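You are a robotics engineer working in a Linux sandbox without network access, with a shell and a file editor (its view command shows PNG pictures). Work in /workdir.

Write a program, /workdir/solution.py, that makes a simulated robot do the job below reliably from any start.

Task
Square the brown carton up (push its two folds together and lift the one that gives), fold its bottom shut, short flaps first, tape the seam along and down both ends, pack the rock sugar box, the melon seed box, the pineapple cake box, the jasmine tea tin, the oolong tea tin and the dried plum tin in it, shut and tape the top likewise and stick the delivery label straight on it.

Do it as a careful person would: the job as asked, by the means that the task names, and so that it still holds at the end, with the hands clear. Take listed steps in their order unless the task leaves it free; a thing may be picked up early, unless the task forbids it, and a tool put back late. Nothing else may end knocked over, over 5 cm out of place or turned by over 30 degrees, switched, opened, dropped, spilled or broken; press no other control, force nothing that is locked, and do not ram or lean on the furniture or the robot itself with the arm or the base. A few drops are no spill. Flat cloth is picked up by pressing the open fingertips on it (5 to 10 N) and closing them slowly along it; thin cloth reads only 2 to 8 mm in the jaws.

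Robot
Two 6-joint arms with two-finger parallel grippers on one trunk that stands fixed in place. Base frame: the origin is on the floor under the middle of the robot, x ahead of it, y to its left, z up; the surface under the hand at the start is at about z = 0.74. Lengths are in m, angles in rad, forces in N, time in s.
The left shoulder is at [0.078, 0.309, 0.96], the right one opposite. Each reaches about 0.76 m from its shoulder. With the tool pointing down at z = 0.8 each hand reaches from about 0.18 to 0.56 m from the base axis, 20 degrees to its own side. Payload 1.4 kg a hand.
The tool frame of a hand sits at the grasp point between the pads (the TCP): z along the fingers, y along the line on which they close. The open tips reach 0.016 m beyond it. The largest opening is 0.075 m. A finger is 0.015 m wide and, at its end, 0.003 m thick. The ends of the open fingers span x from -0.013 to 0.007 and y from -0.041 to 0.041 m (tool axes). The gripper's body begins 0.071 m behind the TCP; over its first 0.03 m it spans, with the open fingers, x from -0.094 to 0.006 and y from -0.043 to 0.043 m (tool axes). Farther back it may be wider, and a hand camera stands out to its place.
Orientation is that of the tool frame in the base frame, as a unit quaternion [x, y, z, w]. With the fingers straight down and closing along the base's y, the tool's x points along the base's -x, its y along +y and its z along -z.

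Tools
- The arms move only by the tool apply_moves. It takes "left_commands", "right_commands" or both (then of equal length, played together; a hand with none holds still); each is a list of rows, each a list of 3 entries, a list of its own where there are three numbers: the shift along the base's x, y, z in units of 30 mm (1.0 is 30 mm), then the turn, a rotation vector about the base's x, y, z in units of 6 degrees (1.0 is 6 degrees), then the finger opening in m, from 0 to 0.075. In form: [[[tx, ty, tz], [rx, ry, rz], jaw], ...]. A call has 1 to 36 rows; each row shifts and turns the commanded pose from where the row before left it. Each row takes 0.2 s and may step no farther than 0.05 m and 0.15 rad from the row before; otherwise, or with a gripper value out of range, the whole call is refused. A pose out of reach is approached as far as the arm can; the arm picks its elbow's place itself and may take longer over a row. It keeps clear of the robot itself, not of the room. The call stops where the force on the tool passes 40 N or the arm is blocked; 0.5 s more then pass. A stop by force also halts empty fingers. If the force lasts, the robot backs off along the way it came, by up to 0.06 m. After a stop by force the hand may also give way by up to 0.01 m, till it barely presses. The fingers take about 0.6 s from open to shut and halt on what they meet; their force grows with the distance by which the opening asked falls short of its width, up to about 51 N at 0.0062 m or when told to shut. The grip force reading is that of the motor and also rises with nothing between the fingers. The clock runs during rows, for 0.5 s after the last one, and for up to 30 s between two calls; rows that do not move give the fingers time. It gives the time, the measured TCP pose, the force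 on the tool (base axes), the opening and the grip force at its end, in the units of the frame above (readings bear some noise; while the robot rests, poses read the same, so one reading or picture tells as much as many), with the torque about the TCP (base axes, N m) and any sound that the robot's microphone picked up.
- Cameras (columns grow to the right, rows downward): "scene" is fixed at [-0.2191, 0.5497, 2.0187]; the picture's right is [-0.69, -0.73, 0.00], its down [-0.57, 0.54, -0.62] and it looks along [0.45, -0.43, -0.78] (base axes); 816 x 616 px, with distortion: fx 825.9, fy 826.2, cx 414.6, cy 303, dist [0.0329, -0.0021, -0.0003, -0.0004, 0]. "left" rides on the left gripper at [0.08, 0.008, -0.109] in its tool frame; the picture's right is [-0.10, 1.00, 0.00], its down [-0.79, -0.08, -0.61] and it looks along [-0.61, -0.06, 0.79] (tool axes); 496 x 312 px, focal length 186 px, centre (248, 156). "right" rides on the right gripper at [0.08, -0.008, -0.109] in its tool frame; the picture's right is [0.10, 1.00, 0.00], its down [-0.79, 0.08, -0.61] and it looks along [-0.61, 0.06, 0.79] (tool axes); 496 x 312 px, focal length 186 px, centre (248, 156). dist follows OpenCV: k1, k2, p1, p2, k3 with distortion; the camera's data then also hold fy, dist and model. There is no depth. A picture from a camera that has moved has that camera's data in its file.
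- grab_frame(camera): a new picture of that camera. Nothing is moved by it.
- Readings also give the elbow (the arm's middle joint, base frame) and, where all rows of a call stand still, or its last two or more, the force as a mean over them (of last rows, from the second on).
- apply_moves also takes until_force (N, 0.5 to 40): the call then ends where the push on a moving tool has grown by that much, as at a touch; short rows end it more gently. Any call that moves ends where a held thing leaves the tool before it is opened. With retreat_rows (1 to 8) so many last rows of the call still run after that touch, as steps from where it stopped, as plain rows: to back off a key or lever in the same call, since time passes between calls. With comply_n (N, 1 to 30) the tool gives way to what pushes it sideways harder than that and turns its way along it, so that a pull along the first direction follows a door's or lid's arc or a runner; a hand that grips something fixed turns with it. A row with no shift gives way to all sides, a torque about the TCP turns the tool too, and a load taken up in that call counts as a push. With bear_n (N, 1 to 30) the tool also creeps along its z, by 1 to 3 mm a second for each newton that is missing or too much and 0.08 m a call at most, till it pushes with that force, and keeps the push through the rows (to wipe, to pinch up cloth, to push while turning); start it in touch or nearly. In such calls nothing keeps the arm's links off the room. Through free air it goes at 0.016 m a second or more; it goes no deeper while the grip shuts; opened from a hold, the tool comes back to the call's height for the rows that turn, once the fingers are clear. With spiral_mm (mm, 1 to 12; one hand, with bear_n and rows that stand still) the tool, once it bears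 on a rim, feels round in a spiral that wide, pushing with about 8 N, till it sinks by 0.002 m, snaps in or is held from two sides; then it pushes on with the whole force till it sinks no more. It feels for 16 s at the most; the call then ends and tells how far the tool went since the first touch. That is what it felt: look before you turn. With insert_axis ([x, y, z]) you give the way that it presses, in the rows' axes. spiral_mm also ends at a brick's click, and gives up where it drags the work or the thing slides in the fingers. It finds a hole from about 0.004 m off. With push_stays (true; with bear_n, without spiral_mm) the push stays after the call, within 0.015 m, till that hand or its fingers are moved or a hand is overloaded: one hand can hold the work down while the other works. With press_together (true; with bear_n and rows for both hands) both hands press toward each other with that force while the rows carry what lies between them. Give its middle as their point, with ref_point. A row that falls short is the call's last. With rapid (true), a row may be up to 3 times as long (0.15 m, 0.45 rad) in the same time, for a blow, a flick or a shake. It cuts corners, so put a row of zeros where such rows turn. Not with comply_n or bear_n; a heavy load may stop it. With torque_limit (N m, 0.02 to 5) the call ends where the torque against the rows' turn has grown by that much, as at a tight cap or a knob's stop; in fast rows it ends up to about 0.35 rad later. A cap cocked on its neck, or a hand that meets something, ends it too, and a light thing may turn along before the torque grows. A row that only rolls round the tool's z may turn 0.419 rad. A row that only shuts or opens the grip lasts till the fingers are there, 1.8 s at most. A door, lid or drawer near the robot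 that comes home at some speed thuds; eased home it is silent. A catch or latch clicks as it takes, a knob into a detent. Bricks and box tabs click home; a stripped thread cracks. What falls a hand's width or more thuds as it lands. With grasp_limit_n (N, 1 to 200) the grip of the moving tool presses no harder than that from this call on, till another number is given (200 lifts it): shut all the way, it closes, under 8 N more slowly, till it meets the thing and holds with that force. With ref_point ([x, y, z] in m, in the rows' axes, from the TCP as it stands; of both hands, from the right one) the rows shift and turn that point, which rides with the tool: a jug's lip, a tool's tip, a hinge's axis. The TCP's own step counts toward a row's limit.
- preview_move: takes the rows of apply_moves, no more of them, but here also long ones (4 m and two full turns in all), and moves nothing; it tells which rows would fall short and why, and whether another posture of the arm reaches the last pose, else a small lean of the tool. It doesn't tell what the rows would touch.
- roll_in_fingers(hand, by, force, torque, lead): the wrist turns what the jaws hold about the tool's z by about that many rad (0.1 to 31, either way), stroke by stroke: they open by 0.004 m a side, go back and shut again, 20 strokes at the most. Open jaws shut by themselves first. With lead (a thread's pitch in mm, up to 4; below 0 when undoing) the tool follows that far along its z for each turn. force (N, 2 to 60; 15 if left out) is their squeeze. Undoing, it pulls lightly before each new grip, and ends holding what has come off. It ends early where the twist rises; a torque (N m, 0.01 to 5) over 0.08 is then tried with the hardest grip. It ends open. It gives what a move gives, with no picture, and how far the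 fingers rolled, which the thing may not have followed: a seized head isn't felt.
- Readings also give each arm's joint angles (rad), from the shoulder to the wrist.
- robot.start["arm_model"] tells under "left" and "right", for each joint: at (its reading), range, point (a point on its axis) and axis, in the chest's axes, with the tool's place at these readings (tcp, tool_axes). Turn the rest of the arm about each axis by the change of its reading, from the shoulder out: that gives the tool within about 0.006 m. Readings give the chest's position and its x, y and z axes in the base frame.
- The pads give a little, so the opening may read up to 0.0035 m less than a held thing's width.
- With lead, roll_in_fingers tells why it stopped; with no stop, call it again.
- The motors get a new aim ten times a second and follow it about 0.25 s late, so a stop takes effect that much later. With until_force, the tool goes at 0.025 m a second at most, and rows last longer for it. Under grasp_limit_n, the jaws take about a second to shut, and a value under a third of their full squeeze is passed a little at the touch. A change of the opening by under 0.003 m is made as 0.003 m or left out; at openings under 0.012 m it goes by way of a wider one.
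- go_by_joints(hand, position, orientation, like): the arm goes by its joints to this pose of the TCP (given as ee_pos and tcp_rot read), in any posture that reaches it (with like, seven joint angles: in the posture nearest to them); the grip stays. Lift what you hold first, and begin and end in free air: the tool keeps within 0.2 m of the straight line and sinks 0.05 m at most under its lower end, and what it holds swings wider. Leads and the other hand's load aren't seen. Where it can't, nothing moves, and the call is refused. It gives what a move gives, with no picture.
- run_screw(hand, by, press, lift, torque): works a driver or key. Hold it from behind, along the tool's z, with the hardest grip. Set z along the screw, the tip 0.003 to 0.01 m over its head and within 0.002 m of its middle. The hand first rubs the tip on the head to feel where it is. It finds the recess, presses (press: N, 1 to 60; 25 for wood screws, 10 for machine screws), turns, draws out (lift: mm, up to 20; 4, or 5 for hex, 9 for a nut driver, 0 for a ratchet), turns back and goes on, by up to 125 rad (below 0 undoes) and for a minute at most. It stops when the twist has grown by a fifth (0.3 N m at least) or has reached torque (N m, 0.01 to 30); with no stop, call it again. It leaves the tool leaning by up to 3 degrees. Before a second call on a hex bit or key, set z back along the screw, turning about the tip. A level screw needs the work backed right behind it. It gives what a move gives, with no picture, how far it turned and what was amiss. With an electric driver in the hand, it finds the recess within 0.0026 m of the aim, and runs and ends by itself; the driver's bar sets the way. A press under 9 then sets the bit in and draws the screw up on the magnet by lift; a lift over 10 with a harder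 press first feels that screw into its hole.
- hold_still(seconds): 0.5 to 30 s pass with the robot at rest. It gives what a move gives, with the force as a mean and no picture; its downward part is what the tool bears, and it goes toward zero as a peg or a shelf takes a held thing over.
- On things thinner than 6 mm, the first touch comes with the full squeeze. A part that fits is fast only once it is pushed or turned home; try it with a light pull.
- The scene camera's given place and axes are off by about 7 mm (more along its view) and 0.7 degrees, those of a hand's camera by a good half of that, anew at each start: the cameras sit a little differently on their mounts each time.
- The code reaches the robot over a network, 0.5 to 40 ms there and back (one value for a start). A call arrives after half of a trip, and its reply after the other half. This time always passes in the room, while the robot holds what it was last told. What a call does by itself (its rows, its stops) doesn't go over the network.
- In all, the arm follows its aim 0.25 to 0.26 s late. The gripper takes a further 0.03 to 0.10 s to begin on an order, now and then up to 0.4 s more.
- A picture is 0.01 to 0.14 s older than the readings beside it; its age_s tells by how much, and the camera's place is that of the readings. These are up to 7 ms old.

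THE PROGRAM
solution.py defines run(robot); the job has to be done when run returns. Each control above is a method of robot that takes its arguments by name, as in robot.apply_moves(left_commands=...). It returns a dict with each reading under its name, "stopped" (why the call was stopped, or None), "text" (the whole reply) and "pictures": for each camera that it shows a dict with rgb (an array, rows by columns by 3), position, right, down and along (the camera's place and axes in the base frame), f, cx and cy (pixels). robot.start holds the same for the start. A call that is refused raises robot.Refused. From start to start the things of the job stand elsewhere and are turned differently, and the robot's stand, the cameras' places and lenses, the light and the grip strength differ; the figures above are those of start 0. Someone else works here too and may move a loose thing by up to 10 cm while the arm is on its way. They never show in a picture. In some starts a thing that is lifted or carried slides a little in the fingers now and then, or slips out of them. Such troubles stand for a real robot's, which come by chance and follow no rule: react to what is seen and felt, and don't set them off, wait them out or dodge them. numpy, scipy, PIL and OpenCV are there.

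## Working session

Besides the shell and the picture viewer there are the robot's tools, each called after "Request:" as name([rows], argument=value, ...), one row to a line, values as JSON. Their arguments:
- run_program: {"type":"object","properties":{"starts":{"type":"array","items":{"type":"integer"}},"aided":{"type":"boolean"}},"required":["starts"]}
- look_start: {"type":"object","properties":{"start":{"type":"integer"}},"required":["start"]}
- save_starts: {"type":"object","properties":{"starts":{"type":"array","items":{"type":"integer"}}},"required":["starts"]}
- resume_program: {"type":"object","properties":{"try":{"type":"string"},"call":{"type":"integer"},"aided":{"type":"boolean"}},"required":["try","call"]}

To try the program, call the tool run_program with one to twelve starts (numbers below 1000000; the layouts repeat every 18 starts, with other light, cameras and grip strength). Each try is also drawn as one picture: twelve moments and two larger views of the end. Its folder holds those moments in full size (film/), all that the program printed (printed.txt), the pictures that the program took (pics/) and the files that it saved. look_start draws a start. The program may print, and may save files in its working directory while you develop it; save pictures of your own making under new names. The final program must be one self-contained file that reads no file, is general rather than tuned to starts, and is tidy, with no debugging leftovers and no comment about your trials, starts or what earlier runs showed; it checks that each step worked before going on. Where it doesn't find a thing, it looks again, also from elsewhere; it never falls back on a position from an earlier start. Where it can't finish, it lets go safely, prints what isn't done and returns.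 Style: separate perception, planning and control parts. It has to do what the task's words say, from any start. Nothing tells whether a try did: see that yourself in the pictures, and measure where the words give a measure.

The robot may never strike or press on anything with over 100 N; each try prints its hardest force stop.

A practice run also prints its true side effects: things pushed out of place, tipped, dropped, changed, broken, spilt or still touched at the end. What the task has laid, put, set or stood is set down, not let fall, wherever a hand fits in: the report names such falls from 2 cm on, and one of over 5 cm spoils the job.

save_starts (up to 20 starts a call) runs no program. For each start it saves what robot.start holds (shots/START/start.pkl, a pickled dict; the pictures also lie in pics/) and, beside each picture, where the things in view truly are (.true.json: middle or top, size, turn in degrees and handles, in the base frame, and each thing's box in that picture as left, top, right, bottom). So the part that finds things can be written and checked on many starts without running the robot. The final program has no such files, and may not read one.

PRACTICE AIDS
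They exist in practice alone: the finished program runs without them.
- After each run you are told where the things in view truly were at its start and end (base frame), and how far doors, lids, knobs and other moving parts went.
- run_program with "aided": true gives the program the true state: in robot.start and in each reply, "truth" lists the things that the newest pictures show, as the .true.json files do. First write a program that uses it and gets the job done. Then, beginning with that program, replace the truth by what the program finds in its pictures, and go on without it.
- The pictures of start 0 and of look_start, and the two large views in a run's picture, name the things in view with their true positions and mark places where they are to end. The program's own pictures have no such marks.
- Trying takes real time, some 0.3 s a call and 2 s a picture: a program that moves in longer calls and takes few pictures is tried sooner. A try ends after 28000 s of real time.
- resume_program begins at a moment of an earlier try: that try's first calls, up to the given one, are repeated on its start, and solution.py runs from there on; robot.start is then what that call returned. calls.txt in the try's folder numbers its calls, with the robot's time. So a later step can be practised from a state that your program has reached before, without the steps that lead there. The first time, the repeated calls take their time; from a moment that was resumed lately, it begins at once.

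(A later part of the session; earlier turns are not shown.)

```bash
cd /workdir; cat src/a_geometry.py src/b_arm.py
```

```text
"""Set up a carton, tape its bottom, pack six goods, tape its top and label it.

The file has five parts: geometry, models (arm and things), perception, planning and control,
followed by the steps of the job. Lengths are in metres, forces in newtons and angles in degrees,
except joint angles and rotation vectors, which are in radians.
"""
import functools
import heapq
import itertools
import math
from dataclasses import dataclass, field, replace

import cv2
import numpy as np
from scipy.spatial.transform import Rotation

# ======================================================================================
# Geometry
# ======================================================================================

X, Y, Z = np.eye(3)
NONE = np.zeros(3)
TABLE = 0.74


def vec(*values):
    return np.array(values, float)


def norm(v):
    return float(np.linalg.norm(v))


def unit(v):
    return np.asarray(v, float) / norm(v)


def sin(degrees):
    return math.sin(math.radians(degrees))


def cos(degrees):
    return math.cos(math.radians(degrees))


def heading(degrees):
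    """Level unit vector at this azimuth."""
    return vec(cos(degrees), sin(degrees), 0)


def azimuth(v):
    return math.degrees(math.atan2(v[1], v[0]))


def wrap(degrees, period=360):
    return (degrees + period / 2) % period - period / 2


def at_height(p, z):
    return vec(p[0], p[1], z)


def from_rotvec(w):
    return cv2.Rodrigues(np.asarray(w, float))[0]


def to_rotvec(R):
    return Rotation.from_matrix(R).as_rotvec()


def turn(axis, degrees):
    return from_rotvec(unit(axis) * math.radians(degrees))


def frame(z, y):
    """Rotation whose z is given and whose y is as near as can be to the given one."""
    z = unit(z)
    y = unit(y - z * np.dot(y, z))
    return np.column_stack([np.cross(y, z), y, z])


def aim(toward, pitch, roll=0):
    """Tool frame with the fingers toward an azimuth, pitched below the level, closing level."""
    return frame(cos(pitch) * heading(toward) - sin(pitch) * Z, heading(toward + 90)) @ turn(Z, roll)


@dataclass
class Block:
    """An oriented box: middle, half sizes and axes."""
    middle: np.ndarray
    half: np.ndarray
    axes: np.ndarray

    def distance(self, points):
        d = np.abs((points - self.middle) @ self.axes) - self.half
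        return np.linalg.norm(np.maximum(d, 0), axis=-1) + np.minimum(d.max(axis=-1), 0)

    def corners(self):
        signs = np.array(list(itertools.product((-1, 1), repeat=3)))
        return self.middle + (signs * self.half) @ self.axes.T


def standing_block(place, size, yaw=0.0, foot=TABLE):
    return Block(at_height(place, foot + size[2] / 2), np.asarray(size, float) / 2, turn(Z, yaw))


# ======================================================================================
# Models: the arms
# ======================================================================================

LEFT, RIGHT = 'left', 'right'
SIDE = {LEFT: 1, RIGHT: -1}
OTHER = {LEFT: RIGHT, RIGHT: LEFT}
OPEN = 0.075
TIP = vec(-0.003, 0, 0.016)                 # end of the fingers, in the tool frame
CAMERA = vec(0.08, 0, -0.109)
WRIST_TO_TCP = vec(0.044, 0, 0.1664)
UPPER_ARM, FOREARM, WRIST_LINK = 0.264, vec(0.245, 0, 0.06), 0.074
FLANGE = np.array([[0, 0, 1], [0, 1, 0], [-1, 0, 0.0]])
JOINT_MIN = vec(-2.583, -1.536, 0.035, -1.536, 0.17, -2.059)   # joint 5 is kept off its singular ends
JOINT_MAX = vec(3.019, 2.059, 3.054, 1.536, 2.97, 2.059)
STIFFNESS = vec(80, 80, 80, 10, 10, 10)     # N m per radian


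def arm_base(hand):
    return vec(0.06, 0.3 * SIDE[hand], 0.96)


def arm_chain(hand, q):
    """Joint places, joint axes, the axes of the forearm, and the pose of the tool."""
    s = SIDE[hand]
    A1 = from_rotvec(-s * q[0] * Z)
    A2 = A1 @ from_rotvec(q[1] * Y)
    A3 = A2 @ from_rotvec((q[2] - math.pi / 2) * Y)
    A4 = A3 @ from_rotvec(q[3] * Y)
    A5 = A4 @ from_rotvec(s * (q[4] - math.pi / 2) * Z)
    R = A5 @ from_rotvec(-s * q[5] * X) @ FLANGE
    shoulder = arm_base(hand) + 0.02 * A1[:, 0]
    elbow = shoulder + UPPER_ARM * A2[:, 2]
    bend = elbow + A3 @ FOREARM
    wrist = bend + WRIST_LINK * A4[:, 0]
    places = np.array([arm_base(hand), shoulder, elbow, bend, wrist, wrist])
    axes = np.array([-s * Z, A1[:, 1], A1[:, 1], A1[:, 1], s * A4[:, 2], -s * A5[:, 0]])
    return places, axes, A3, wrist + R @ WRIST_TO_TCP, R


def forward(hand, q):
    return arm_chain(hand, q)[3:]


def inverse(hand, p, R):
    """Joint angles for a tool pose, and the room left to the nearest limit (below 0: out of reach)."""
    s = SIDE[hand]
    w = p - R @ WRIST_TO_TCP - arm_base(hand)
    swing = math.atan2(w[1], w[0])
    A = from_rotvec(swing * Z)
    z = A.T @ R[:, 2]
    yaw = math.asin(min(1, max(-1, z[1])))
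    pitch = math.atan2(-z[2], z[0])
    if pitch < -math.pi / 2:
        pitch += 2 * math.pi
    out = math.hypot(w[0], w[1]) - 0.02 - WRIST_LINK * math.cos(pitch)
    up = w[2] + WRIST_LINK * math.sin(pitch)
    span, lower = math.hypot(out, up), math.hypot(FOREARM[0], FOREARM[2])
    fold = math.acos(min(1, max(-1, (span ** 2 - UPPER_ARM ** 2 - lower ** 2) / (2 * UPPER_ARM * lower))))
    q2 = math.atan2(out, up) - math.atan2(lower * math.sin(fold), UPPER_ARM + lower * math.cos(fold))
    q3 = fold + math.atan2(FOREARM[2], FOREARM[0])
    B = (A @ from_rotvec(pitch * Y) @ from_rotvec(yaw * Z)).T @ R @ FLANGE.T
    q = vec(-s * swing, q2, q3, pitch - q2 - q3 + math.pi / 2, math.pi / 2 + s * yaw,
            -s * math.atan2(B[2, 1], B[1, 1]))
    return q, min((q - JOINT_MIN).min(), (JOINT_MAX - q).min(), 10 * (UPPER_ARM + lower - span))


def joint_torques(hand, q, force, point, torque=NONE):
    """What the joints must give for the tool to exert a force at a point, and a torque."""
    places, axes = arm_chain(hand, q)[:2]
    return np.einsum('ij,ij->i', axes, np.cross(point - places, force) + torque)


FINGER_BALLS = np.array([[-0.003, 0.001, 0.012, 0.004], [-0.005, 0.003, -0.002, 0.007],
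                         [-0.009, 0.006, -0.02, 0.011], [-0.016, 0.009, -0.04, 0.016],
                         [-0.012, 0.014, -0.062, 0.018], [-0.04, 0.014, -0.062, 0.018]])
PALM_BALLS = np.array([[x, y, -0.088, 0.021] for x in (-0.076, -0.044, -0.012) for y in (-0.025, 0, 0.025)]
                      + [[-0.044, 0, -0.125, 0.036], [*CAMERA, 0.019], [0.045, 0, -0.125, 0.012],
                         [0.015, 0, -0.135, 0.012]])


def hand_balls(jaw):
    """The gripper as balls (x, y, z, radius) in the tool frame; the first twelve are the fingers."""
    finger = FINGER_BALLS + vec(0, jaw / 2, 0, 0)
    return np.vstack([finger, finger * vec(1, -1, 1, 1), PALM_BALLS])


def arm_balls(hand, q, jaw, load=None):
    """The gripper, what it holds and the links of an arm as balls in the base frame."""
    (base, shoulder, elbow, bend, wrist, _), axes, forearm, p, R = arm_chain(hand, q)
    tool = hand_balls(jaw) if load is None else np.vstack([hand_balls(jaw), load.balls])
    root = elbow + FOREARM[2] * forearm[:, 2]
    links = [[*wrist, 0.04], [*(wrist + 0.058 * SIDE[hand] * axes[4]), 0.04], [*bend, 0.045]]
    links += [[*(root + (bend - root) * t), 0.038] for t in (0.8, 0.6, 0.4, 0.2)] + [[*(root + elbow) / 2, 0.06]]
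    links += [[*(shoulder + (elbow - shoulder) * t), 0.045] for t in (0.75, 0.5, 0.25)] + [[*shoulder, 0.06]]
    return np.vstack([np.column_stack([p + tool[:, :3] @ R.T, tool[:, 3]]), links])


@dataclass
class Load:
    """What a hand holds: its weight, centre of mass and balls, in the tool frame."""
    weight: float
    centre: np.ndarray
    balls: np.ndarray


@dataclass
class Waypoint:
    """Where the tool is to be, and the force (at a point) and torque that it is to exert there."""
    p: np.ndarray
    R: np.ndarray
    jaw: float = 0.0
    force: np.ndarray = field(default_factory=NONE.copy)
    point: np.ndarray = None
    torque: np.ndarray = field(default_factory=NONE.copy)

    def shifted(self, by, **changes):
        point = None if self.point is None else self.point + by
        return replace(self, p=self.p + by, point=point, **changes)

    def turned(self, Q, pivot, **changes):
        point = None if self.point is None else pivot + Q @ (self.point - pivot)
        return replace(self, p=pivot + Q @ (self.p - pivot), R=Q @ self.R, point=point, **changes)

    def joints(self, hand, load=None):
        """The joint aims that make the soft arm hold this waypoint, and the room left to their limits."""
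        q, room = inverse(hand, self.p, self.R)
        torques = joint_torques(hand, q, self.force, self.p if self.point is None else self.point, self.torque)
        if load is not None:
            torques += joint_torques(hand, q, load.weight * Z, self.p + self.R @ load.centre)
        q = q + torques / STIFFNESS
        return q, min(room, (q - JOINT_MIN).min(), (JOINT_MAX - q).min())


def fingertip(point, R, force=NONE, jaw=0.0):
    """Waypoint that has the end of the fingers at a point."""
    return Waypoint(point - R @ TIP, R, jaw, force, point)
```

```bash
cd /workdir; cat src/c_things.py src/d_vision.py
```

```text
# ======================================================================================
# Models: the things
# ======================================================================================

class Prism:
    """A convex prism about the origin, from its outline (anticlockwise) and its height along z."""

    def __init__(self, outline, height):
        n = len(outline)
        self.corners = np.array([[*p, z] for z in (-height / 2, height / 2) for p in outline])
        along = np.roll(outline, -1, axis=0) - np.asarray(outline)
        self.normals = np.array([unit(vec(d[1], -d[0], 0)) for d in along] + [-Z, Z])
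        self.offsets = (self.corners @ self.normals.T).max(axis=0)
        # each edge: its two corners and its two faces
        self.edges = np.array([edge for i in range(n) for edge in (
            (i, (i + 1) % n, i, n), (n + i, n + (i + 1) % n, i, n + 1), (i, n + i, i, (i - 1) % n))])


@functools.cache
def cuboid(x, y, z):
    return Prism([(-x / 2, -y / 2), (x / 2, -y / 2), (x / 2, y / 2), (-x / 2, y / 2)], z)


@functools.cache
def cylinder(diameter, height):
    return Prism([0.503 * diameter * heading(a)[:2] for a in range(0, 360, 15)], height)


@dataclass
class Solid:
    """A prism in its place. One without a colour is not looked for, it only hides others."""
    shape: Prism
    middle: np.ndarray
    axes: np.ndarray
    colour: str = None

    def block(self):
        return Block(self.middle, self.shape.corners.max(axis=0), self.axes)

    def moved(self, R, p):
        return replace(self, middle=p + R @ self.middle, axes=R @ self.axes)

    def reach_of_rays(self, origin, directions):
        """How far each ray goes before it enters; infinite where it misses."""
        normals = self.shape.normals @ self.axes.T
        rate = directions @ normals.T
        crossing = (self.shape.offsets - normals @ (origin - self.middle)) / np.where(rate == 0, 1e-12, rate)
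        enter = np.where(rate < 0, crossing, -np.inf).max(axis=1)
        leave = np.where(rate >= 0, crossing, np.inf).min(axis=1)
        return np.where((enter < leave) & (enter > 0), enter, np.inf)


def blocks_of(things):
    return [solid.block() for thing in things for solid in thing.solids()]


@dataclass
class Good:
    """One of the goods: place is under its middle, and its first size lies along yaw."""
    name: str
    colour: str
    size: tuple
    is_round: bool
    place: np.ndarray = None
    yaw: float = 0.0

    def middle(self):
        return self.place + self.size[2] / 2 * Z

    def solids(self):
        shape = cylinder(*self.size[1:]) if self.is_round else cuboid(*self.size)
        return [Solid(shape, self.middle(), turn(Z, self.yaw), self.colour)]


GOODS = [Good('rock sugar box', 'blue', (0.048, 0.066, 0.036), False),
         Good('melon seed box', 'yellow', (0.05, 0.068, 0.038), False),
         Good('pineapple cake box', 'orange', (0.05, 0.062, 0.03), False),
         Good('jasmine tea tin', 'green', (0.052, 0.052, 0.04), True),
         Good('oolong tea tin', 'red', (0.052, 0.052, 0.04), True),
         Good('dried plum tin', 'purple', (0.05, 0.05, 0.034), True)]

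HALF_LENGTH, HALF_WIDTH = 0.1115, 0.0763    # from the middle of the carton to the middles of its walls
BOARD, FLAP = 0.0035, 0.075
LONG_HINGE, SHORT_HINGE = 0.051, 0.047      # from the middle of the walls' height
NEAR, FAR = 'near', 'far'
SHORT_FLAPS, LONG_FLAPS = (LEFT, RIGHT), (NEAR, FAR)


@dataclass
class Carton:
    """The carton, with its length along yaw (to the robot's right) and place under its middle.

    The flaps are those of the end that is worked on: it is up, or toward the robot where the carton
    lies. The other end is taped shut or has its flaps straight. Shear is 90 where it is square.
    """
    place: np.ndarray
    yaw: float
    lying: bool = False
    taped: bool = False
    shear: float = 90.0
    flaps: dict = field(default_factory=lambda: dict.fromkeys(SHORT_FLAPS + LONG_FLAPS, 0.0))

    @property
    def along(self):
        return heading(self.yaw)

    @property
    def across(self):
        return heading(self.yaw + 90)

    def point(self, along=0.0, across=0.0, up=0.0):
        return self.place + along * self.along + across * self.across + up * Z

    def axes(self):
        """Its length, its width and the way to the end that is worked on."""
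        return np.column_stack([self.along, Z, -self.across] if self.lying else [self.along, self.across, Z])

    def middle(self):
        if self.lying:
            return self.point(up=HALF_WIDTH * sin(self.shear) + BOARD / 2)
        return self.point(up=LONG_HINGE + (BOARD / 2 if self.taped else FLAP))

    def top(self):
        """The middle of the seam once the upper flaps are shut."""
        return self.middle() + (LONG_HINGE + BOARD / 2) * Z

    def wall(self, side):
        """The middle of a wall, the way along it and the way inward."""
        length, width, end = self.axes().T
        slant = cos(self.shear) * length + sin(self.shear) * width
        offset, way = {NEAR: (-HALF_WIDTH * slant, length), FAR: (HALF_WIDTH * slant, -length),
                       LEFT: (-HALF_LENGTH * length, -slant), RIGHT: (HALF_LENGTH * length, slant)}[side]
        return self.middle() + offset, way, np.cross(end, way)

    def hinge(self, side):
        """The middle of a flap's crease, the way along it and the way inward."""
        middle, way, inward = self.wall(side)
        return middle + (LONG_HINGE if side in LONG_FLAPS else SHORT_HINGE) * self.axes()[:, 2], way, inward

    def with_flaps(self, **angles):
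        return replace(self, flaps={**self.flaps, **angles})

    def solids(self):
        end, solids = self.axes()[:, 2], []
        for side, angle in self.flaps.items():
            middle, way, inward = self.wall(side)
            half, hinge = (HALF_LENGTH, LONG_HINGE) if side in LONG_FLAPS else (HALF_WIDTH, SHORT_HINGE)
            solids.append(Solid(cuboid(2 * half + BOARD, 2 * hinge, BOARD), middle,
                                np.column_stack([way, end, -inward]), 'brown'))
            for sign, fold in ((1, angle), (-1, 90 * self.taped)):
                out = sign * cos(fold) * end + sin(fold) * inward
                solids.append(Solid(cuboid(2 * half - BOARD, FLAP, BOARD), middle + sign * hinge * end + FLAP / 2 * out,
                                    np.column_stack([way, out, np.cross(way, out)]), 'brown'))
        return solids


@dataclass
class FlatCarton:
    """The carton as it comes, with its two outer folds along yaw from its middle."""
    place: np.ndarray
    yaw: float
    size = (2 * (HALF_LENGTH + HALF_WIDTH), 2 * (LONG_HINGE + FLAP), 0.009)

    def fold(self, side):
        return self.place - SIDE[side] * self.size[0] / 2 * heading(self.yaw)

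    def solids(self):
        return [Solid(cuboid(*self.size), self.place + self.size[2] / 2 * Z, turn(Z, self.yaw), 'brown')]


LABEL_SIZE = (0.114, 0.076, 0.0004)


@dataclass
class Label:
    """The label on its feeder; yaw points from its free end to the feeder."""
    place: np.ndarray
    yaw: float

    def solids(self):
        R = turn(Z, self.yaw)
        return [Solid(cuboid(*LABEL_SIZE), self.place, R, 'white')]


# ======================================================================================
# Perception: pictures
# ======================================================================================

# Colours as (log red / green, log green / blue), once the table has been given its own colour.
COLOURS = {'table': (0.07, 0.19), 'brown': (0.23, 0.36), 'tape': (0.38, 0.62), 'white': (0.0, 0.02),
           'blue': (-0.42, -0.4), 'yellow': (0.21, 1.25), 'orange': (0.65, 0.75), 'green': (-0.52, 0.48),
           'red': (0.95, 0.18), 'purple': (0.35, -0.54)}
ALIKE = {'brown': ('brown', 'tape')}


def chroma(rgb):
    logs = np.log(np.maximum(rgb, 0) + 0.015)
    return np.stack([logs[..., 0] - logs[..., 1], logs[..., 1] - logs[..., 2]], axis=-1)


def likeness(rgb, colour):
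    """How surely (0 to 1) each pixel has the named colour; the table has a brightness of about 0.5."""
    c, light = chroma(rgb), rgb.max(axis=-1)
    distance = {name: np.linalg.norm(c - value, axis=-1) for name, value in COLOURS.items()}
    own = ALIKE.get(colour, (colour,))
    mine = np.min([distance[name] for name in own], axis=0)
    rival = np.min([d for name, d in distance.items() if name not in own], axis=0)
    darkest = {'white': 0.6, 'table': 0.2}.get(colour, 0.06)
    return np.clip(0.5 + (rival - mine) / 0.12, 0, 1) * np.clip(0.5 + 4 * (light / darkest - 1), 0, 1)


@dataclass
class View:
    """A colour-balanced picture with its camera; hidden marks the pixels that the robot may cover."""
    rgb: np.ndarray
    position: np.ndarray
    axes: np.ndarray
    focal: np.ndarray
    centre: np.ndarray
    lens: np.ndarray
    hidden: np.ndarray = None

    @classmethod
    def of(cls, picture):
        return cls(picture['rgb'].astype(np.float32) / 255, vec(*picture['position']),
                   np.column_stack([picture['right'], picture['down'], picture['along']]),
                   vec(picture['f'], picture.get('fy', picture['f'])), vec(picture['cx'], picture['cy']) - 0.5,
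                   vec(*picture.get('dist', [0] * 5)), np.zeros(picture['rgb'].shape[:2], np.uint8))

    def depth(self, points):
        return (points - self.position) @ self.axes[:, 2]

    def project(self, points):
        local = (np.atleast_2d(points) - self.position) @ self.axes
        x, y = (local[:, :2] / np.maximum(local[:, 2:], 1e-3)).T
        if self.lens.any():
            k1, k2, p1, p2, k3 = self.lens
            r = np.minimum(x * x + y * y, 1.0)
            gain = 1 + r * (k1 + r * (k2 + r * k3))
            x, y = x * gain + 2 * p1 * x * y + p2 * (r + 2 * x * x), y * gain + p1 * (r + 2 * y * y) + 2 * p2 * x * y
        return np.column_stack([x, y]) * self.focal + self.centre

    def rays(self, pixels):
        flat = (np.atleast_2d(pixels) - self.centre) / self.focal
        if self.lens.any():
            flat = cv2.undistortPoints(flat[:, None], np.eye(3), self.lens)[:, 0]
        rays = np.column_stack([flat, np.ones(len(flat))]) @ self.axes.T
        return rays / np.linalg.norm(rays, axis=1, keepdims=True)

    def on_level(self, pixels, z):
        rays = self.rays(pixels)
        return self.position + rays * (z - self.position[2]) / np.minimum(rays[:, 2:], -1e-3)

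    def is_open(self, pixels):
        """Whether pixels lie in the picture and clear of the robot."""
        height, width = self.hidden.shape
        column, row = np.moveaxis(np.rint(np.clip(pixels, -1, 9999)).astype(int), -1, 0)
        inside = (column > 0) & (column < width - 1) & (row > 0) & (row < height - 1)
        return inside & (self.hidden[row * inside, column * inside] == 0)

    def shows(self, points):
        return (self.depth(points) > 0.03) & self.is_open(self.project(points))

    def sample(self, pixels):
        """Colours at an array (rows, columns, 2) of pixel places."""
        return cv2.remap(self.rgb, pixels.astype(np.float32), None, cv2.INTER_LINEAR, borderMode=cv2.BORDER_REPLICATE)

    def hide(self, corners, border):
        hull = cv2.convexHull(np.clip(self.project(corners), -3000, 3000).astype(np.int32))
        cv2.fillConvexPoly(self.hidden, hull, 1)
        cv2.polylines(self.hidden, [hull], True, 1, 2 * border)

    def hide_balls(self, balls):
        for ball, pixel, depth in zip(balls, self.project(balls[:, :3]), self.depth(balls[:, :3])):
            if depth > ball[3] and np.abs(pixel).max() < 1500:
                radius = self.focal[0] * (ball[3] + 0.012) * (norm(ball[:3] - self.position) / depth) / depth
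                cv2.circle(self.hidden, np.rint(pixel).astype(int).tolist(), int(radius), 1, -1)


def table_gains(view):
    """Factors for red, green and blue that give the table its standard colour, or None if too little shows."""
    spots = np.array([[x, y, TABLE] for x in np.arange(0.3, 0.72, 0.008) for y in np.arange(-0.6, 0.15, 0.008)])
    spots = spots[view.shows(spots)]
    if len(spots) < 400:
        return None
    rgb = view.sample(view.project(spots)[None])[0]
    c = chroma(rgb)
    near = (np.linalg.norm(c - COLOURS['table'], axis=1) < 0.2) & (rgb[:, 1] > 0.55 * np.percentile(rgb[:, 1], 70))
    if near.sum() < 250:
        return None
    usual = np.median(c[near], axis=0)
    for _ in range(5):
        usual = c[near & (np.linalg.norm(c - usual, axis=1) <= max(0.07, np.linalg.norm(c[near] - usual, axis=1).min()))].mean(axis=0)
    red, blue = COLOURS['table'] - usual
    green = np.median(rgb[near & (np.linalg.norm(c - usual, axis=1) < 0.1), 1])
    return (0.47 / green * np.exp(vec(red, 0, -blue))).astype(np.float32)


# ======================================================================================
# Perception: fitting outlines
# ======================================================================================

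class Outline:
    """Points on the outlines of some solids as a view shows them, with the picture's edges near each."""

    def __init__(self, view, solids, reach):
        owner, local, tangent = self._points(view, solids)
        self.owner, self.local = owner, local
        points = self.points(solids)
        rays = points - view.position
        distance = np.linalg.norm(rays, axis=1)
        keep = view.shows(points) & (points[:, 2] > TABLE - 0.004)
        for i, solid in enumerate(solids):
            keep &= (owner == i) | (solid.reach_of_rays(view.position, rays / distance[:, None]) > distance - 0.004)
        self.owner, self.local, points, tangent = owner[keep], local[keep], points[keep], tangent[keep]
        self.pixels = view.project(points)
        self.offsets, self.weights, self.normals = np.zeros((0, 4)), np.zeros((0, 4)), np.zeros((0, 2))
        if len(points):
            along = view.project(points + 1e-4 * tangent) - self.pixels
            self.normals = np.column_stack([along[:, 1], -along[:, 0]]) / np.linalg.norm(along, axis=1, keepdims=True)
            middles = np.array([solid.middle for solid in solids])[self.owner]
            inward = view.project(points + 1e-3 * (middles - points)) - self.pixels
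            self.normals *= -np.sign((inward * self.normals).sum(axis=1, keepdims=True))
            self._find_edges(view, solids, reach)

    @staticmethod
    def _points(view, solids):
        owner, local, tangent = [0], [NONE + 99], [X]
        for i, solid in enumerate(solids):
            shape, eye = solid.shape, (view.position - solid.middle) @ solid.axes
            facing = shape.normals @ eye > shape.offsets
            rim = shape.edges[facing[shape.edges[:, 2]] != facing[shape.edges[:, 3]]] if solid.colour else []
            for a, b, _, _ in rim:
                a, b = shape.corners[a], shape.corners[b]
                count = int(view.focal[0] * norm(np.cross(a - eye, b - eye)) / norm((a + b) / 2 - eye) ** 2 / 5 + 0.7)
                count = min(count, 40) if norm(b - a) > 1.2 * BOARD else 0
                owner += [i] * count
                local += [a + (b - a) * (k + 0.5) / count for k in range(count)]
                tangent += [solid.axes @ (b - a) / norm(b - a)] * count
        return np.array(owner), np.array(local), np.array(tangent)

    def points(self, solids):
        axes = np.array([solid.axes for solid in solids])[self.owner]
        return np.array([solid.middle for solid in solids])[self.owner] + np.einsum('nij,nj->ni', axes, self.local)

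    def _behind(self, view, solids):
        """For each point: whether its own colour lies beyond it, and whether that is the same flat face."""
        rays = view.rays(self.pixels + 3 * self.normals)
        reaches = np.array([solid.reach_of_rays(view.position, rays) for solid in solids])
        beyond, hit = reaches.argmin(axis=0), np.isfinite(reaches.min(axis=0))
        colours = np.array([str(solid.colour) for solid in solids])
        faces, middles = np.array([s.axes[:, 2] for s in solids]), np.array([s.middle for s in solids])
        alike = hit & (colours[beyond] == colours[self.owner])
        level = (np.abs((faces[beyond] * faces[self.owner]).sum(axis=1)) > 0.95) & (
            np.abs(((middles[beyond] - middles[self.owner]) * faces[self.owner]).sum(axis=1)) < 0.008)
        return colours[self.owner], alike, alike & level

    def _find_edges(self, view, solids, reach):
        """Keep, for each point, the four likeliest edges along its normal."""
        colours, inner, flush = self._behind(view, solids)
        steps = np.arange(-reach - 4, reach + 5)
        line = self.pixels[:, None] + steps[:, None] * self.normals[:, None]
        side = self.normals[:, None, ::-1] * vec(1.3, -1.3)
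        rgb = sum(view.sample(line + k * side) for k in (-1, 0, 1)) / 3
        own = np.zeros(rgb.shape[:2])
        for colour in set(colours):
            own[colours == colour] = likeness(rgb[colours == colour], colour)
        step = np.linalg.norm(rgb[:, 2:] - rgb[:, :-2], axis=-1) / ((rgb[:, 2:] + rgb[:, :-2]).mean(axis=-1) / 2 + 0.1)
        before, at, after = step[:, 2:-4], step[:, 3:-3], step[:, 4:-2]
        inside, outside = (own[:, :-8] + own[:, 1:-7] + own[:, 2:-6]) / 3, (own[:, 7:-1] + own[:, 8:]) / 2
        clear = view.is_open(line)
        weight = (np.clip(at / 0.12 - 0.25, 0, 1) * ((at >= before) & (at > after)) * clear[:, 2:-6] * clear[:, 6:-2]
                  * np.clip(1.5 * inside, 0, 1) * np.where(inner[:, None], 0.6 * outside, 1 - 0.9 * outside))
        offset = steps[4:-4] + 0.5 * (before - after) / np.minimum(before - 2 * at + after, -1e-6)
        best = np.argsort(-weight * (1 - 0.3 * np.abs(steps[4:-4]) / reach), axis=1)[:, :4]
        self.offsets = np.clip(np.take_along_axis(offset, best, 1), -reach - 1, reach + 1)[~flush]
        self.weights = np.take_along_axis(weight, best, 1)[~flush]
        self.owner, self.local, self.pixels, self.normals, self.inner = (
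            a[~flush] for a in (self.owner, self.local, self.pixels, self.normals, inner))

    def shifts(self, view, solids):
        """How far each point has moved along its normal, in pixels, with the view and solids changed."""
        return ((view.project(self.points(solids)) - self.pixels) * self.normals).sum(axis=1)


@dataclass
class Fit:
    values: np.ndarray
    spread: np.ndarray      # how far off each value may still be
    found: float            # how many outline points lie on an edge of the picture
    points: int

    @property
    def share(self):
        return self.found / max(self.points, 12)


def fit_outlines(scene, guess, spread, reaches=(16, 6, 3), tries=300):
    """The values near guess for which scene(values), a list of (view, solids), best fits its pictures."""
    guess, spread = np.asarray(guess, float), np.asarray(spread, float)
    size, chance = len(guess), np.random.default_rng(0)
    at, fit = np.zeros(size), Fit(guess, spread, 0, 0)
    for reach in reaches:
        outlines = [Outline(view, solids, reach) for view, solids in scene(guess + at * spread)]
        offsets, weights = (np.vstack([getattr(o, name) for o in outlines]) for name in ('offsets', 'weights'))
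        if len(offsets) < 6:
            break
        slopes = np.column_stack([np.concatenate([o.shifts(*seen) for o, seen in zip(outlines, scene(
            guess + (at + 0.01 * nudge) * spread))]) for nudge in np.eye(size)]) / 0.01

        def support(step, width):
            return weights * np.exp(-0.5 * ((offsets - (step @ slopes.T)[..., None]) / width) ** 2)

        def worth(step, width):
            return 0.5 * support(step, width).max(axis=-1).sum(axis=-1) - 0.5 * ((at + step) ** 2).sum(axis=-1)

        def climb(step, width):
            while True:
                for _ in range(4):
                    pull = support(step, width)
                    pull /= (pull.sum(axis=1, keepdims=True) + 0.15) * (2 * width ** 2)
                    normal = (slopes.T * pull.sum(axis=1)) @ slopes + np.eye(size)
                    step = np.linalg.solve(normal, slopes.T @ (pull * offsets).sum(axis=1) - at)
                if width <= 1:
                    return step, normal
                width = max(1.0, 0.6 * width)

        starts = [(np.zeros(size), reach / 2), (np.zeros(size), 1.5)]
        if tries and reach > 4:
            steps = chance.normal(0, 1, (tries, size))
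            steps /= np.maximum(1, np.sqrt(((steps @ slopes.T) ** 2).mean(axis=1, keepdims=True)) / (0.7 * reach))
            starts += [(step, reach / 5) for step in steps[np.argsort(-worth(steps, reach / 5))[:4]]]
        step, normal = max((climb(*start) for start in starts), key=lambda result: worth(result[0], 1.2))
        at = at + step
        fit = Fit(guess + at * spread, spread * np.sqrt(np.diag(np.linalg.inv(normal))),
                  float(support(step, 1.2).max(axis=1).sum()), len(offsets))
    return fit
```

```bash
cd /workdir; cat src/e_travel.py src/g_control.py dev/h.py dev/viz.py dev/cal.py
```

```text
# ======================================================================================
# Planning: free ways
# ======================================================================================

ROBOT_BODY = [standing_block(vec(-0.03, 0), (0.3, 0.8, 0.9), foot=0),
              standing_block(vec(-0.05, 0), (0.2, 0.2, 1.9), foot=0)]
PARKED = {hand: vec(-0.55, -0.35, 1.55, 1.3, math.pi / 2, 0) for hand in SIDE}
TRAVEL_MARGIN = 0.03


class Trouble(Exception):
    """A step didn't go as it should."""


class Space:
    """What one arm has to keep clear of."""

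    def __init__(self, hand, blocks, others=None, load=None):
        self.hand, self.others, self.load = hand, others, load
        blocks = list(blocks) + ROBOT_BODY
        self.middles = np.array([b.middle for b in blocks])
        self.halves = np.array([b.half for b in blocks])
        self.axes = np.array([b.axes for b in blocks])

    def clearance(self, q, jaw, fingers=True):
        """Least distance of the arm from anything; the fingers may be left out where they are to touch."""
        balls = arm_balls(self.hand, q, jaw, self.load)[0 if fingers else 12:-4]
        points, radii = balls[:, :3], balls[:, 3]
        d = np.abs((points[None] - self.middles[:, None]) @ self.axes) - self.halves[:, None]
        gaps = np.linalg.norm(np.maximum(d, 0), axis=-1) + np.minimum(d.max(axis=-1), 0)
        least = min((gaps - radii).min(), (points[:, 2] - radii).min() - TABLE)
        if self.others is not None:
            apart = np.linalg.norm(points[:, None] - self.others[:, :3], axis=-1)
            least = min(least, (apart - radii[:, None] - self.others[:, 3]).min())
        return least


def plan_travel(space, start, goal, jaw):
    """Joint postures from start to goal, with clear straight joint moves between them."""
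    hand = space.hand
    ends = [(q, space.clearance(q, jaw) - 0.003) for q in (start, goal)]

    def is_clear(q):
        needed = min(TRAVEL_MARGIN, *(c + 0.04 * np.abs(q - end).max() for end, c in ends))
        return space.clearance(q, jaw) >= needed

    def is_free(a, b):
        steps = int(np.abs((b - a) * vec(1, 1, 1, 0.6, 0.6, 0.5)).max() / 0.025) + 2
        order = sorted(range(1, steps), key=lambda i: -(i & -i))
        return all(is_clear(a + (b - a) * i / steps) for i in order)

    if is_free(start, goal):
        return [start, goal]
    nodes = [start, goal, PARKED[hand]]
    for q in (start, goal):
        p, R = forward(hand, q)
        for back, up in ((0.04, 0), (0.08, 0), (0, 0.05), (0.04, 0.05), (0, 0.11), (0.08, 0.1), (0.04, 0.18)):
            via, room = inverse(hand, p - back * R[:, 2] + up * Z, R)
            if room > 0.02:
                nodes.append(via)
        nodes += [q - vec(0, lift, 0, 0, 0, 0) for lift in (0.15, 0.35, 0.7)]
    chance = np.random.default_rng(0)
    blocked, free = {(0, 1), (1, 0)}, set()
    for spread in (0.0, 0.2, 0.35, 0.6):
        for _ in range(40 if spread else 0):
            q = start + (goal - start) * chance.choice([0, 1, chance.random()]) + chance.normal(0, spread, 6)
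            nodes.append(np.clip(q - vec(0, spread, 0, 0, 0, 0), JOINT_MIN + 0.2, JOINT_MAX - 0.2))
        nodes[2:] = [q for q in nodes[2:] if is_clear(q) and inverse(hand, *forward(hand, q))[1] > 0]
        for _ in range(400):
            way = shortest_way(nodes, blocked)
            if way is None:
                break
            for a, b in zip(way, way[1:]):
                if (a, b) not in free and not is_free(nodes[a], nodes[b]):
                    blocked |= {(a, b), (b, a)}
                    break
                free.add((a, b))
            else:
                return [nodes[i] for i in way]
    raise Trouble(f'no free way for the {hand} arm')


def shortest_way(nodes, blocked):
    """Indices of the shortest chain from node 0 to node 1 that uses no blocked pair."""
    nodes = np.array(nodes)
    lengths = np.linalg.norm(nodes[:, None] - nodes, axis=-1) + 0.1
    queue, done = [(0.0, 0.0, [0])], set()
    while queue:
        _, cost, way = heapq.heappop(queue)
        last = way[-1]
        if last == 1:
            return way
        if last not in done:
            done.add(last)
            for i in range(len(nodes)):
                if i not in done and (last, i) not in blocked:
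                    total = cost + lengths[last, i]
                    heapq.heappush(queue, (total + lengths[i, 1], total, way + [i]))
    return None


def merit(space, waypoints, fingers=False):
    """How comfortable a chain of waypoints is, in joint room and clearance; below 0 it can't be done."""
    worst = 1.0
    for w in waypoints:
        worst = min(worst, w.joints(space.hand, space.load)[1] / 0.3)
        if worst < 0:
            break
        worst = min(worst, space.clearance(inverse(space.hand, w.p, w.R)[0], w.jaw, fingers) / 0.02)
    return worst


def best_of(options, score, what):
    """The option with the highest score; the first among equals."""
    top, best = max(((score(option), option) for option in options), key=lambda pair: pair[0])
    if top < 0:
        raise Trouble(f'no way to {what}')
    return best


# ======================================================================================
# Control
# ======================================================================================

class Slipped(Trouble):
    """A held thing has left the fingers."""


class Arms:
    """Moves the two arms through waypoints and keeps the newest readings."""

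    def __init__(self, robot):
        self.robot = robot
        self.reply = robot.start
        self.load = {hand: None for hand in SIDE}
        self.command = {hand: (*self.pose(hand), self.width(hand)) for hand in SIDE}
        self.sounds = []

    # ---- readings

    def pose(self, hand):
        return vec(*self.reply[hand + '_ee_pos']), Rotation.from_quat(self.reply[hand + '_tcp_rot']).as_matrix()

    def tip(self, hand):
        p, R = self.pose(hand)
        return p + R @ TIP

    def joints(self, hand):
        return np.delete(vec(*self.reply[hand + '_joint angles']), 2)

    def width(self, hand):
        return self.reply[hand + '_width']

    def force(self, hand):
        """The force that the tool exerts, beyond carrying its load."""
        felt = vec(*self.reply.get(hand + '_mean force', self.reply[hand + '_ft_force']))
        return -felt - (self.load[hand].weight * Z if self.load[hand] else 0)

    def balls(self, hand):
        return arm_balls(hand, self.joints(hand), self.width(hand), self.load[hand])

    def here(self, hand, **changes):
        return replace(Waypoint(*self.pose(hand), self.command[hand][2]), **changes)

    def heard(self, sound):
        """Whether this sound came since the last time of asking."""
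        found = any(sound in line for line in self.sounds)
        self.sounds = [line for line in self.sounds if sound not in line]
        return found

    # ---- rows

    def _call(self, method, **arguments):
        try:
            self.reply = getattr(self.robot, method)(**arguments)
        except self.robot.Refused as refusal:
            raise Trouble(f'move refused: {refusal}') from None
        self.sounds += [line for line in self.reply['text'].split('\n') if 'heard' in line]
        return self.reply

    def _play(self, paths):
        """Send commanded poses (p, R, jaw), one a row; the shorter path waits at its end."""
        length = max(map(len, paths.values()))
        paths = {hand: path + path[-1:] * (length - len(path)) for hand, path in paths.items()}
        for first in range(0, length, 36):
            commands = {}
            for hand, path in paths.items():
                part = [self.command[hand]] + path[first:first + 36]
                commands[hand + '_commands'] = [
                    [((b[0] - a[0]) / 0.03).tolist(), (np.degrees(to_rotvec(b[1] @ a[1].T)) / 6).tolist(),
                     float(np.clip(b[2], 0, OPEN))] for a, b in zip(part, part[1:])]
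            reply = self._call('apply_moves', **commands)
            for hand, path in paths.items():
                self.command[hand] = path[min(first + 36, length) - 1]
            if reply['stopped'] or 'out of reach' in reply['text']:
                for hand in SIDE if reply['stopped'] else paths:
                    self.command[hand] = (*self.pose(hand), self.command[hand][2])
                why = reply['stopped'] or 'a pose was out of reach'
                raise (Slipped if 'left the tool' in why else Trouble)(why.split(';')[0])

    def _command_for(self, hand, waypoint):
        q, room = waypoint.joints(hand, self.load[hand])
        if room < -0.08:
            raise Trouble(f'a pose is out of reach of the {hand} arm')
        return (*forward(hand, np.clip(q, JOINT_MIN + 0.01, JOINT_MAX - 0.01)), waypoint.jaw)

    @staticmethod
    def _rows_needed(a, b, speed):
        return max(norm(b[0] - a[0]) / min(0.2 * speed, 0.045),
                   norm(to_rotvec(b[1] @ a[1].T)) / min(0.8 * speed, 0.135))

    # ---- moves

    def follow(self, speed=0.1, rows=1, **chains):
        """Take one hand, or both in step, along straight lines through their waypoints."""
        last = dict(self.command)
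        paths = {hand: [] for hand in chains}
        for i in range(max(map(len, chains.values()))):
            goals = {hand: self._command_for(hand, chain[min(i, len(chain) - 1)]) for hand, chain in chains.items()}
            count = max(rows, *(math.ceil(self._rows_needed(last[hand], goals[hand], speed)) for hand in chains))
            for hand, (p, R, jaw) in goals.items():
                p0, R0, jaw0 = last[hand]
                w = to_rotvec(R @ R0.T)
                paths[hand] += [(p0 + (p - p0) * t, from_rotvec(w * t) @ R0, jaw)
                                for t in np.arange(1, count + 1) / count]
                last[hand] = (p, R, jaw)
        self._play(paths)

    def go(self, hand, *waypoints, speed=0.1, rows=1):
        self.follow(speed, rows, **{hand: waypoints})

    def by_joints(self, hand, postures, jaw, speed=0.22):
        """Move through joint postures, evenly in the joints between them."""
        path, last = [], self.command[hand]
        for a, b in zip(postures, postures[1:]):
            t = 0.0
            while t < 1:
                step = 1 - t
                while True:
                    command = self._command_for(hand, Waypoint(*forward(hand, a + (b - a) * (t + step)), jaw))
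                    if self._rows_needed(last, command, speed) <= 1 or step < 1e-3:
                        break
                    step *= 0.8
                path.append(command)
                last, t = command, t + step + 1e-9
        self._play({hand: path})

    def settle(self, hand, waypoint, tolerance=0.002):
        """In free air, take out what friction leaves of the error."""
        for _ in range(3):
            p, R = self.pose(hand)
            shift, spin = waypoint.p - p, to_rotvec(waypoint.R @ R.T)
            if norm(shift) < tolerance and norm(spin) < 0.02 or norm(shift) > 0.03 or norm(spin) > 0.13:
                return
            p0, R0, jaw = self.command[hand]
            self._play({hand: [(p0 + 0.8 * shift, from_rotvec(0.8 * spin) @ R0, jaw)]})

    def grip(self, hand, jaw, limit=None):
        """Open or shut the fingers where they are; returns the opening reached."""
        if limit is not None:
            self._call('apply_moves', grasp_limit_n=limit,
                       **{hand + '_commands': [[[0, 0, 0], [0, 0, 0], self.command[hand][2]]]})
        self._play({hand: [(*self.command[hand][:2], jaw)] * 3})
        return self.width(hand)

    def relax(self, *hands):
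        """Stop pushing, without moving."""
        self.follow(0.15, 2, **{hand: [self.here(hand)] for hand in hands})

    def wait(self, seconds):
        self._call('hold_still', seconds=seconds)


"""experiment harness on top of full.py"""
import sys,pickle
sys.path.insert(0,'/workdir/dev')
from full import *
import full
np.set_printoptions(precision=3,suppress=True,linewidth=170)
class Rec:
    def __init__(s,robot,n=0,truth=None):
        s._r=robot; s.n=n; s.start=robot.start; s.Refused=robot.Refused; s.T=truth or {}; s._note(robot.start)
    def _note(s,r):
        for t in r.get('truth',[]): s.T[t['name']]=t
    def __getattr__(s,k):
        f=getattr(s._r,k)
        def g(**a):
            s.n+=1; r=f(**a); s._note(r); return r
        return g
def state(a,names='FBF BBF LBF RBF LW'):
    t=a.robot.T; s=''
    for k,v in t.items():
        if k.startswith('brown carton ') and 'now' in v:
            n=''.join(w[0] for w in k.split()[2:]).upper()
            if n in names.split(): s+=f" {n}={v['now']:.0f}"
    c=t['brown carton']; return f"{c['centre']} yaw {c['yaw']} tilt {c['tilt']}{s}"
def save(a,name,**v):
    d=dict(n=a.robot.n,T=a.robot.T,command=a.command,load=a.load,v=v)
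    pickle.dump(d,open(name+'.pkl','wb')); print('CHECKPOINT',name,'call',a.robot.n)
def load(robot,path):
    d=pickle.load(open('/workdir/runs/'+path+'.pkl','rb')); a=Arms(Rec(robot,d['n'],d['T'])); a.command=d['command']; a.load=d['load']
    return a,type('V',(),d['v'])
def travel(a,hand,w,blocks=()):
    q0=inverse(hand,*a.pose(hand))[0]; q1,room=inverse(hand,w.p,w.R)
    if room<0: raise Trouble(f'unreachable {q1}')
    sp=Space(hand,blocks,a.balls(OTHER[hand]),a.load[hand])
    a.by_joints(hand,plan_travel(sp,q0,q1,w.jaw),w.jaw)
def park(a,hand,blocks=(),jaw=OPEN): travel(a,hand,Waypoint(*forward(hand,PARKED[hand]),jaw),blocks)
def grab(a,c): return a.robot.grab_frame(camera=c)['pictures'][c]
def things(a):
    return [standing_block(t['centre'],t['size'],t['yaw']) for k,t in a.robot.T.items() if k.endswith((' box',' tin'))]
from h import *
def draw(view,solids,scale=2,flip=None,reach=3):
    im=np.clip(view.rgb[:,:,::-1]*255,0,255).astype(np.uint8); im[view.hidden>0]//=2
    im=cv2.resize(im,None,fx=scale,fy=scale,interpolation=cv2.INTER_CUBIC)
    if solids:
        o=Outline(view,solids,reach)
        for p,w,of in zip(o.pixels,o.weights,o.offsets):
            s=(w*np.exp(-0.5*(of/1.2)**2)).max()
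            cv2.circle(im,tuple(int(round(v)) for v in (p+0.5)*scale-0.5),1,(0,255,0) if s>0.4 else (0,0,255),-1)
    if view.rgb.shape[0]==312 and flip is not False: im=im[::-1,::-1].copy()
    return im
def sheet(ims,cols,name='a'):
    H=max(i.shape[0] for i in ims); W=max(i.shape[1] for i in ims)
    M=np.zeros((H*((len(ims)+cols-1)//cols),W*cols,3),np.uint8)
    for k,i in enumerate(ims): M[k//cols*H:k//cols*H+i.shape[0],k%cols*W:k%cols*W+i.shape[1]]=i
    cv2.imwrite(f'/workdir/v/{name}.png',M)
def true_things(T):
    out=[]
    for g in GOODS:
        if g.name in T: out.append(replace(g,place=at_height(T[g.name]['centre'],TABLE),yaw=T[g.name]['yaw']))
    c=T['brown carton']; out.append(FlatCarton(at_height(vec(*c['centre'])+HALF_WIDTH*heading(c['yaw']),TABLE),c['yaw']))
    if 'delivery label' in T: out.append(Label(vec(*T['delivery label']['centre']),T['delivery label']['yaw']+90))
    return out
def hide_own(view,p,R,jaw):
    for s in (1,-1):
        c=np.array([[x,s*(jaw/2+y),z] for x,y,z in ((-0.013,0,0.016),(0.007,0,0.016),(-0.013,0.003,0.016),(0.007,0.003,0.016),(0.007,0,-0.07),(0.007,0.025,-0.07),(0.007,0.025,-0.05),(-0.065,0,-0.035),(-0.065,0.02,-0.05))])
        view.hide(p+c@R.T,5)
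    view.hide(p+Block(vec(-0.044,0,-0.078),vec(0.051,max(0.045,jaw/2+0.025),0.024),np.eye(3)).corners()@R.T,5)
import sys,time; sys.path.insert(0,'/workdir/dev')
from viz import *
def prep(path):
    D=pickle.load(open(path,'rb')); T={}
    for o in D:
        for t in o['truth']: T[t['name']]=t
        v=o['view']=View.of(o['pic'])
        for h in SIDE:
            if h==o['cam']: hide_own(v,*o['pose'][h],OPEN)
            else: v.hide_balls(arm_balls(h,o['q'][h],OPEN))
    for cam in ('scene',LEFT,RIGHT):
        g=[x for x in (table_gains(o['view']) for o in D if o['cam']==cam) if x is not None]
        for o in D:
            if o['cam']==cam: o['view'].rgb*=np.median(g,0)
    return D,true_things(T)
if __name__=='__main__':
  for s in map(int,sys.argv[1:]):
    D,th=prep(f'/workdir/runs/051_start{s}/cal.pkl'); solids=[x for t in th for x in t.solids()]; ims=[]; out=[]
    for o in D:
        v=o['view']; p,R=o['pose'][o['cam']] if o['cam']!='scene' else (v.position,v.axes)
        def sc(x):
            E=from_rotvec(x[3:]); return [(replace(v,position=p+x[:3]+E@(v.position-p),axes=E@v.axes),solids)]
        t0=time.time(); f=fit_outlines(sc,np.zeros(6),[0.01]*3+[0.05 if o['cam']!='scene' else 0.015]*3,(30,10,4,3),1000); x=f.values
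        out.append(dict(cam=o['cam'],q=o['q'].get(o['cam']),pose=(p,R),x=x,sp=f.spread,share=f.share,n=f.points))
        if o['cam']!='scene': ims.append(draw(*sc(x)[0],1))
        if s==0 and len(out)%2: print(o['cam'][0],f.points,round(f.share,2),'d',(x[:3]*1e3).round(),'tool',np.degrees(R.T@x[3:]).round(1),'+-',(f.spread[:3].max()*1e3).round(1),np.degrees(f.spread[3:].max()).round(1),round(time.time()-t0,2))
    pickle.dump(out,open(f'/tmp/cal{s}.pkl','wb'))
    if s==0: sheet(ims[::6],3)
```

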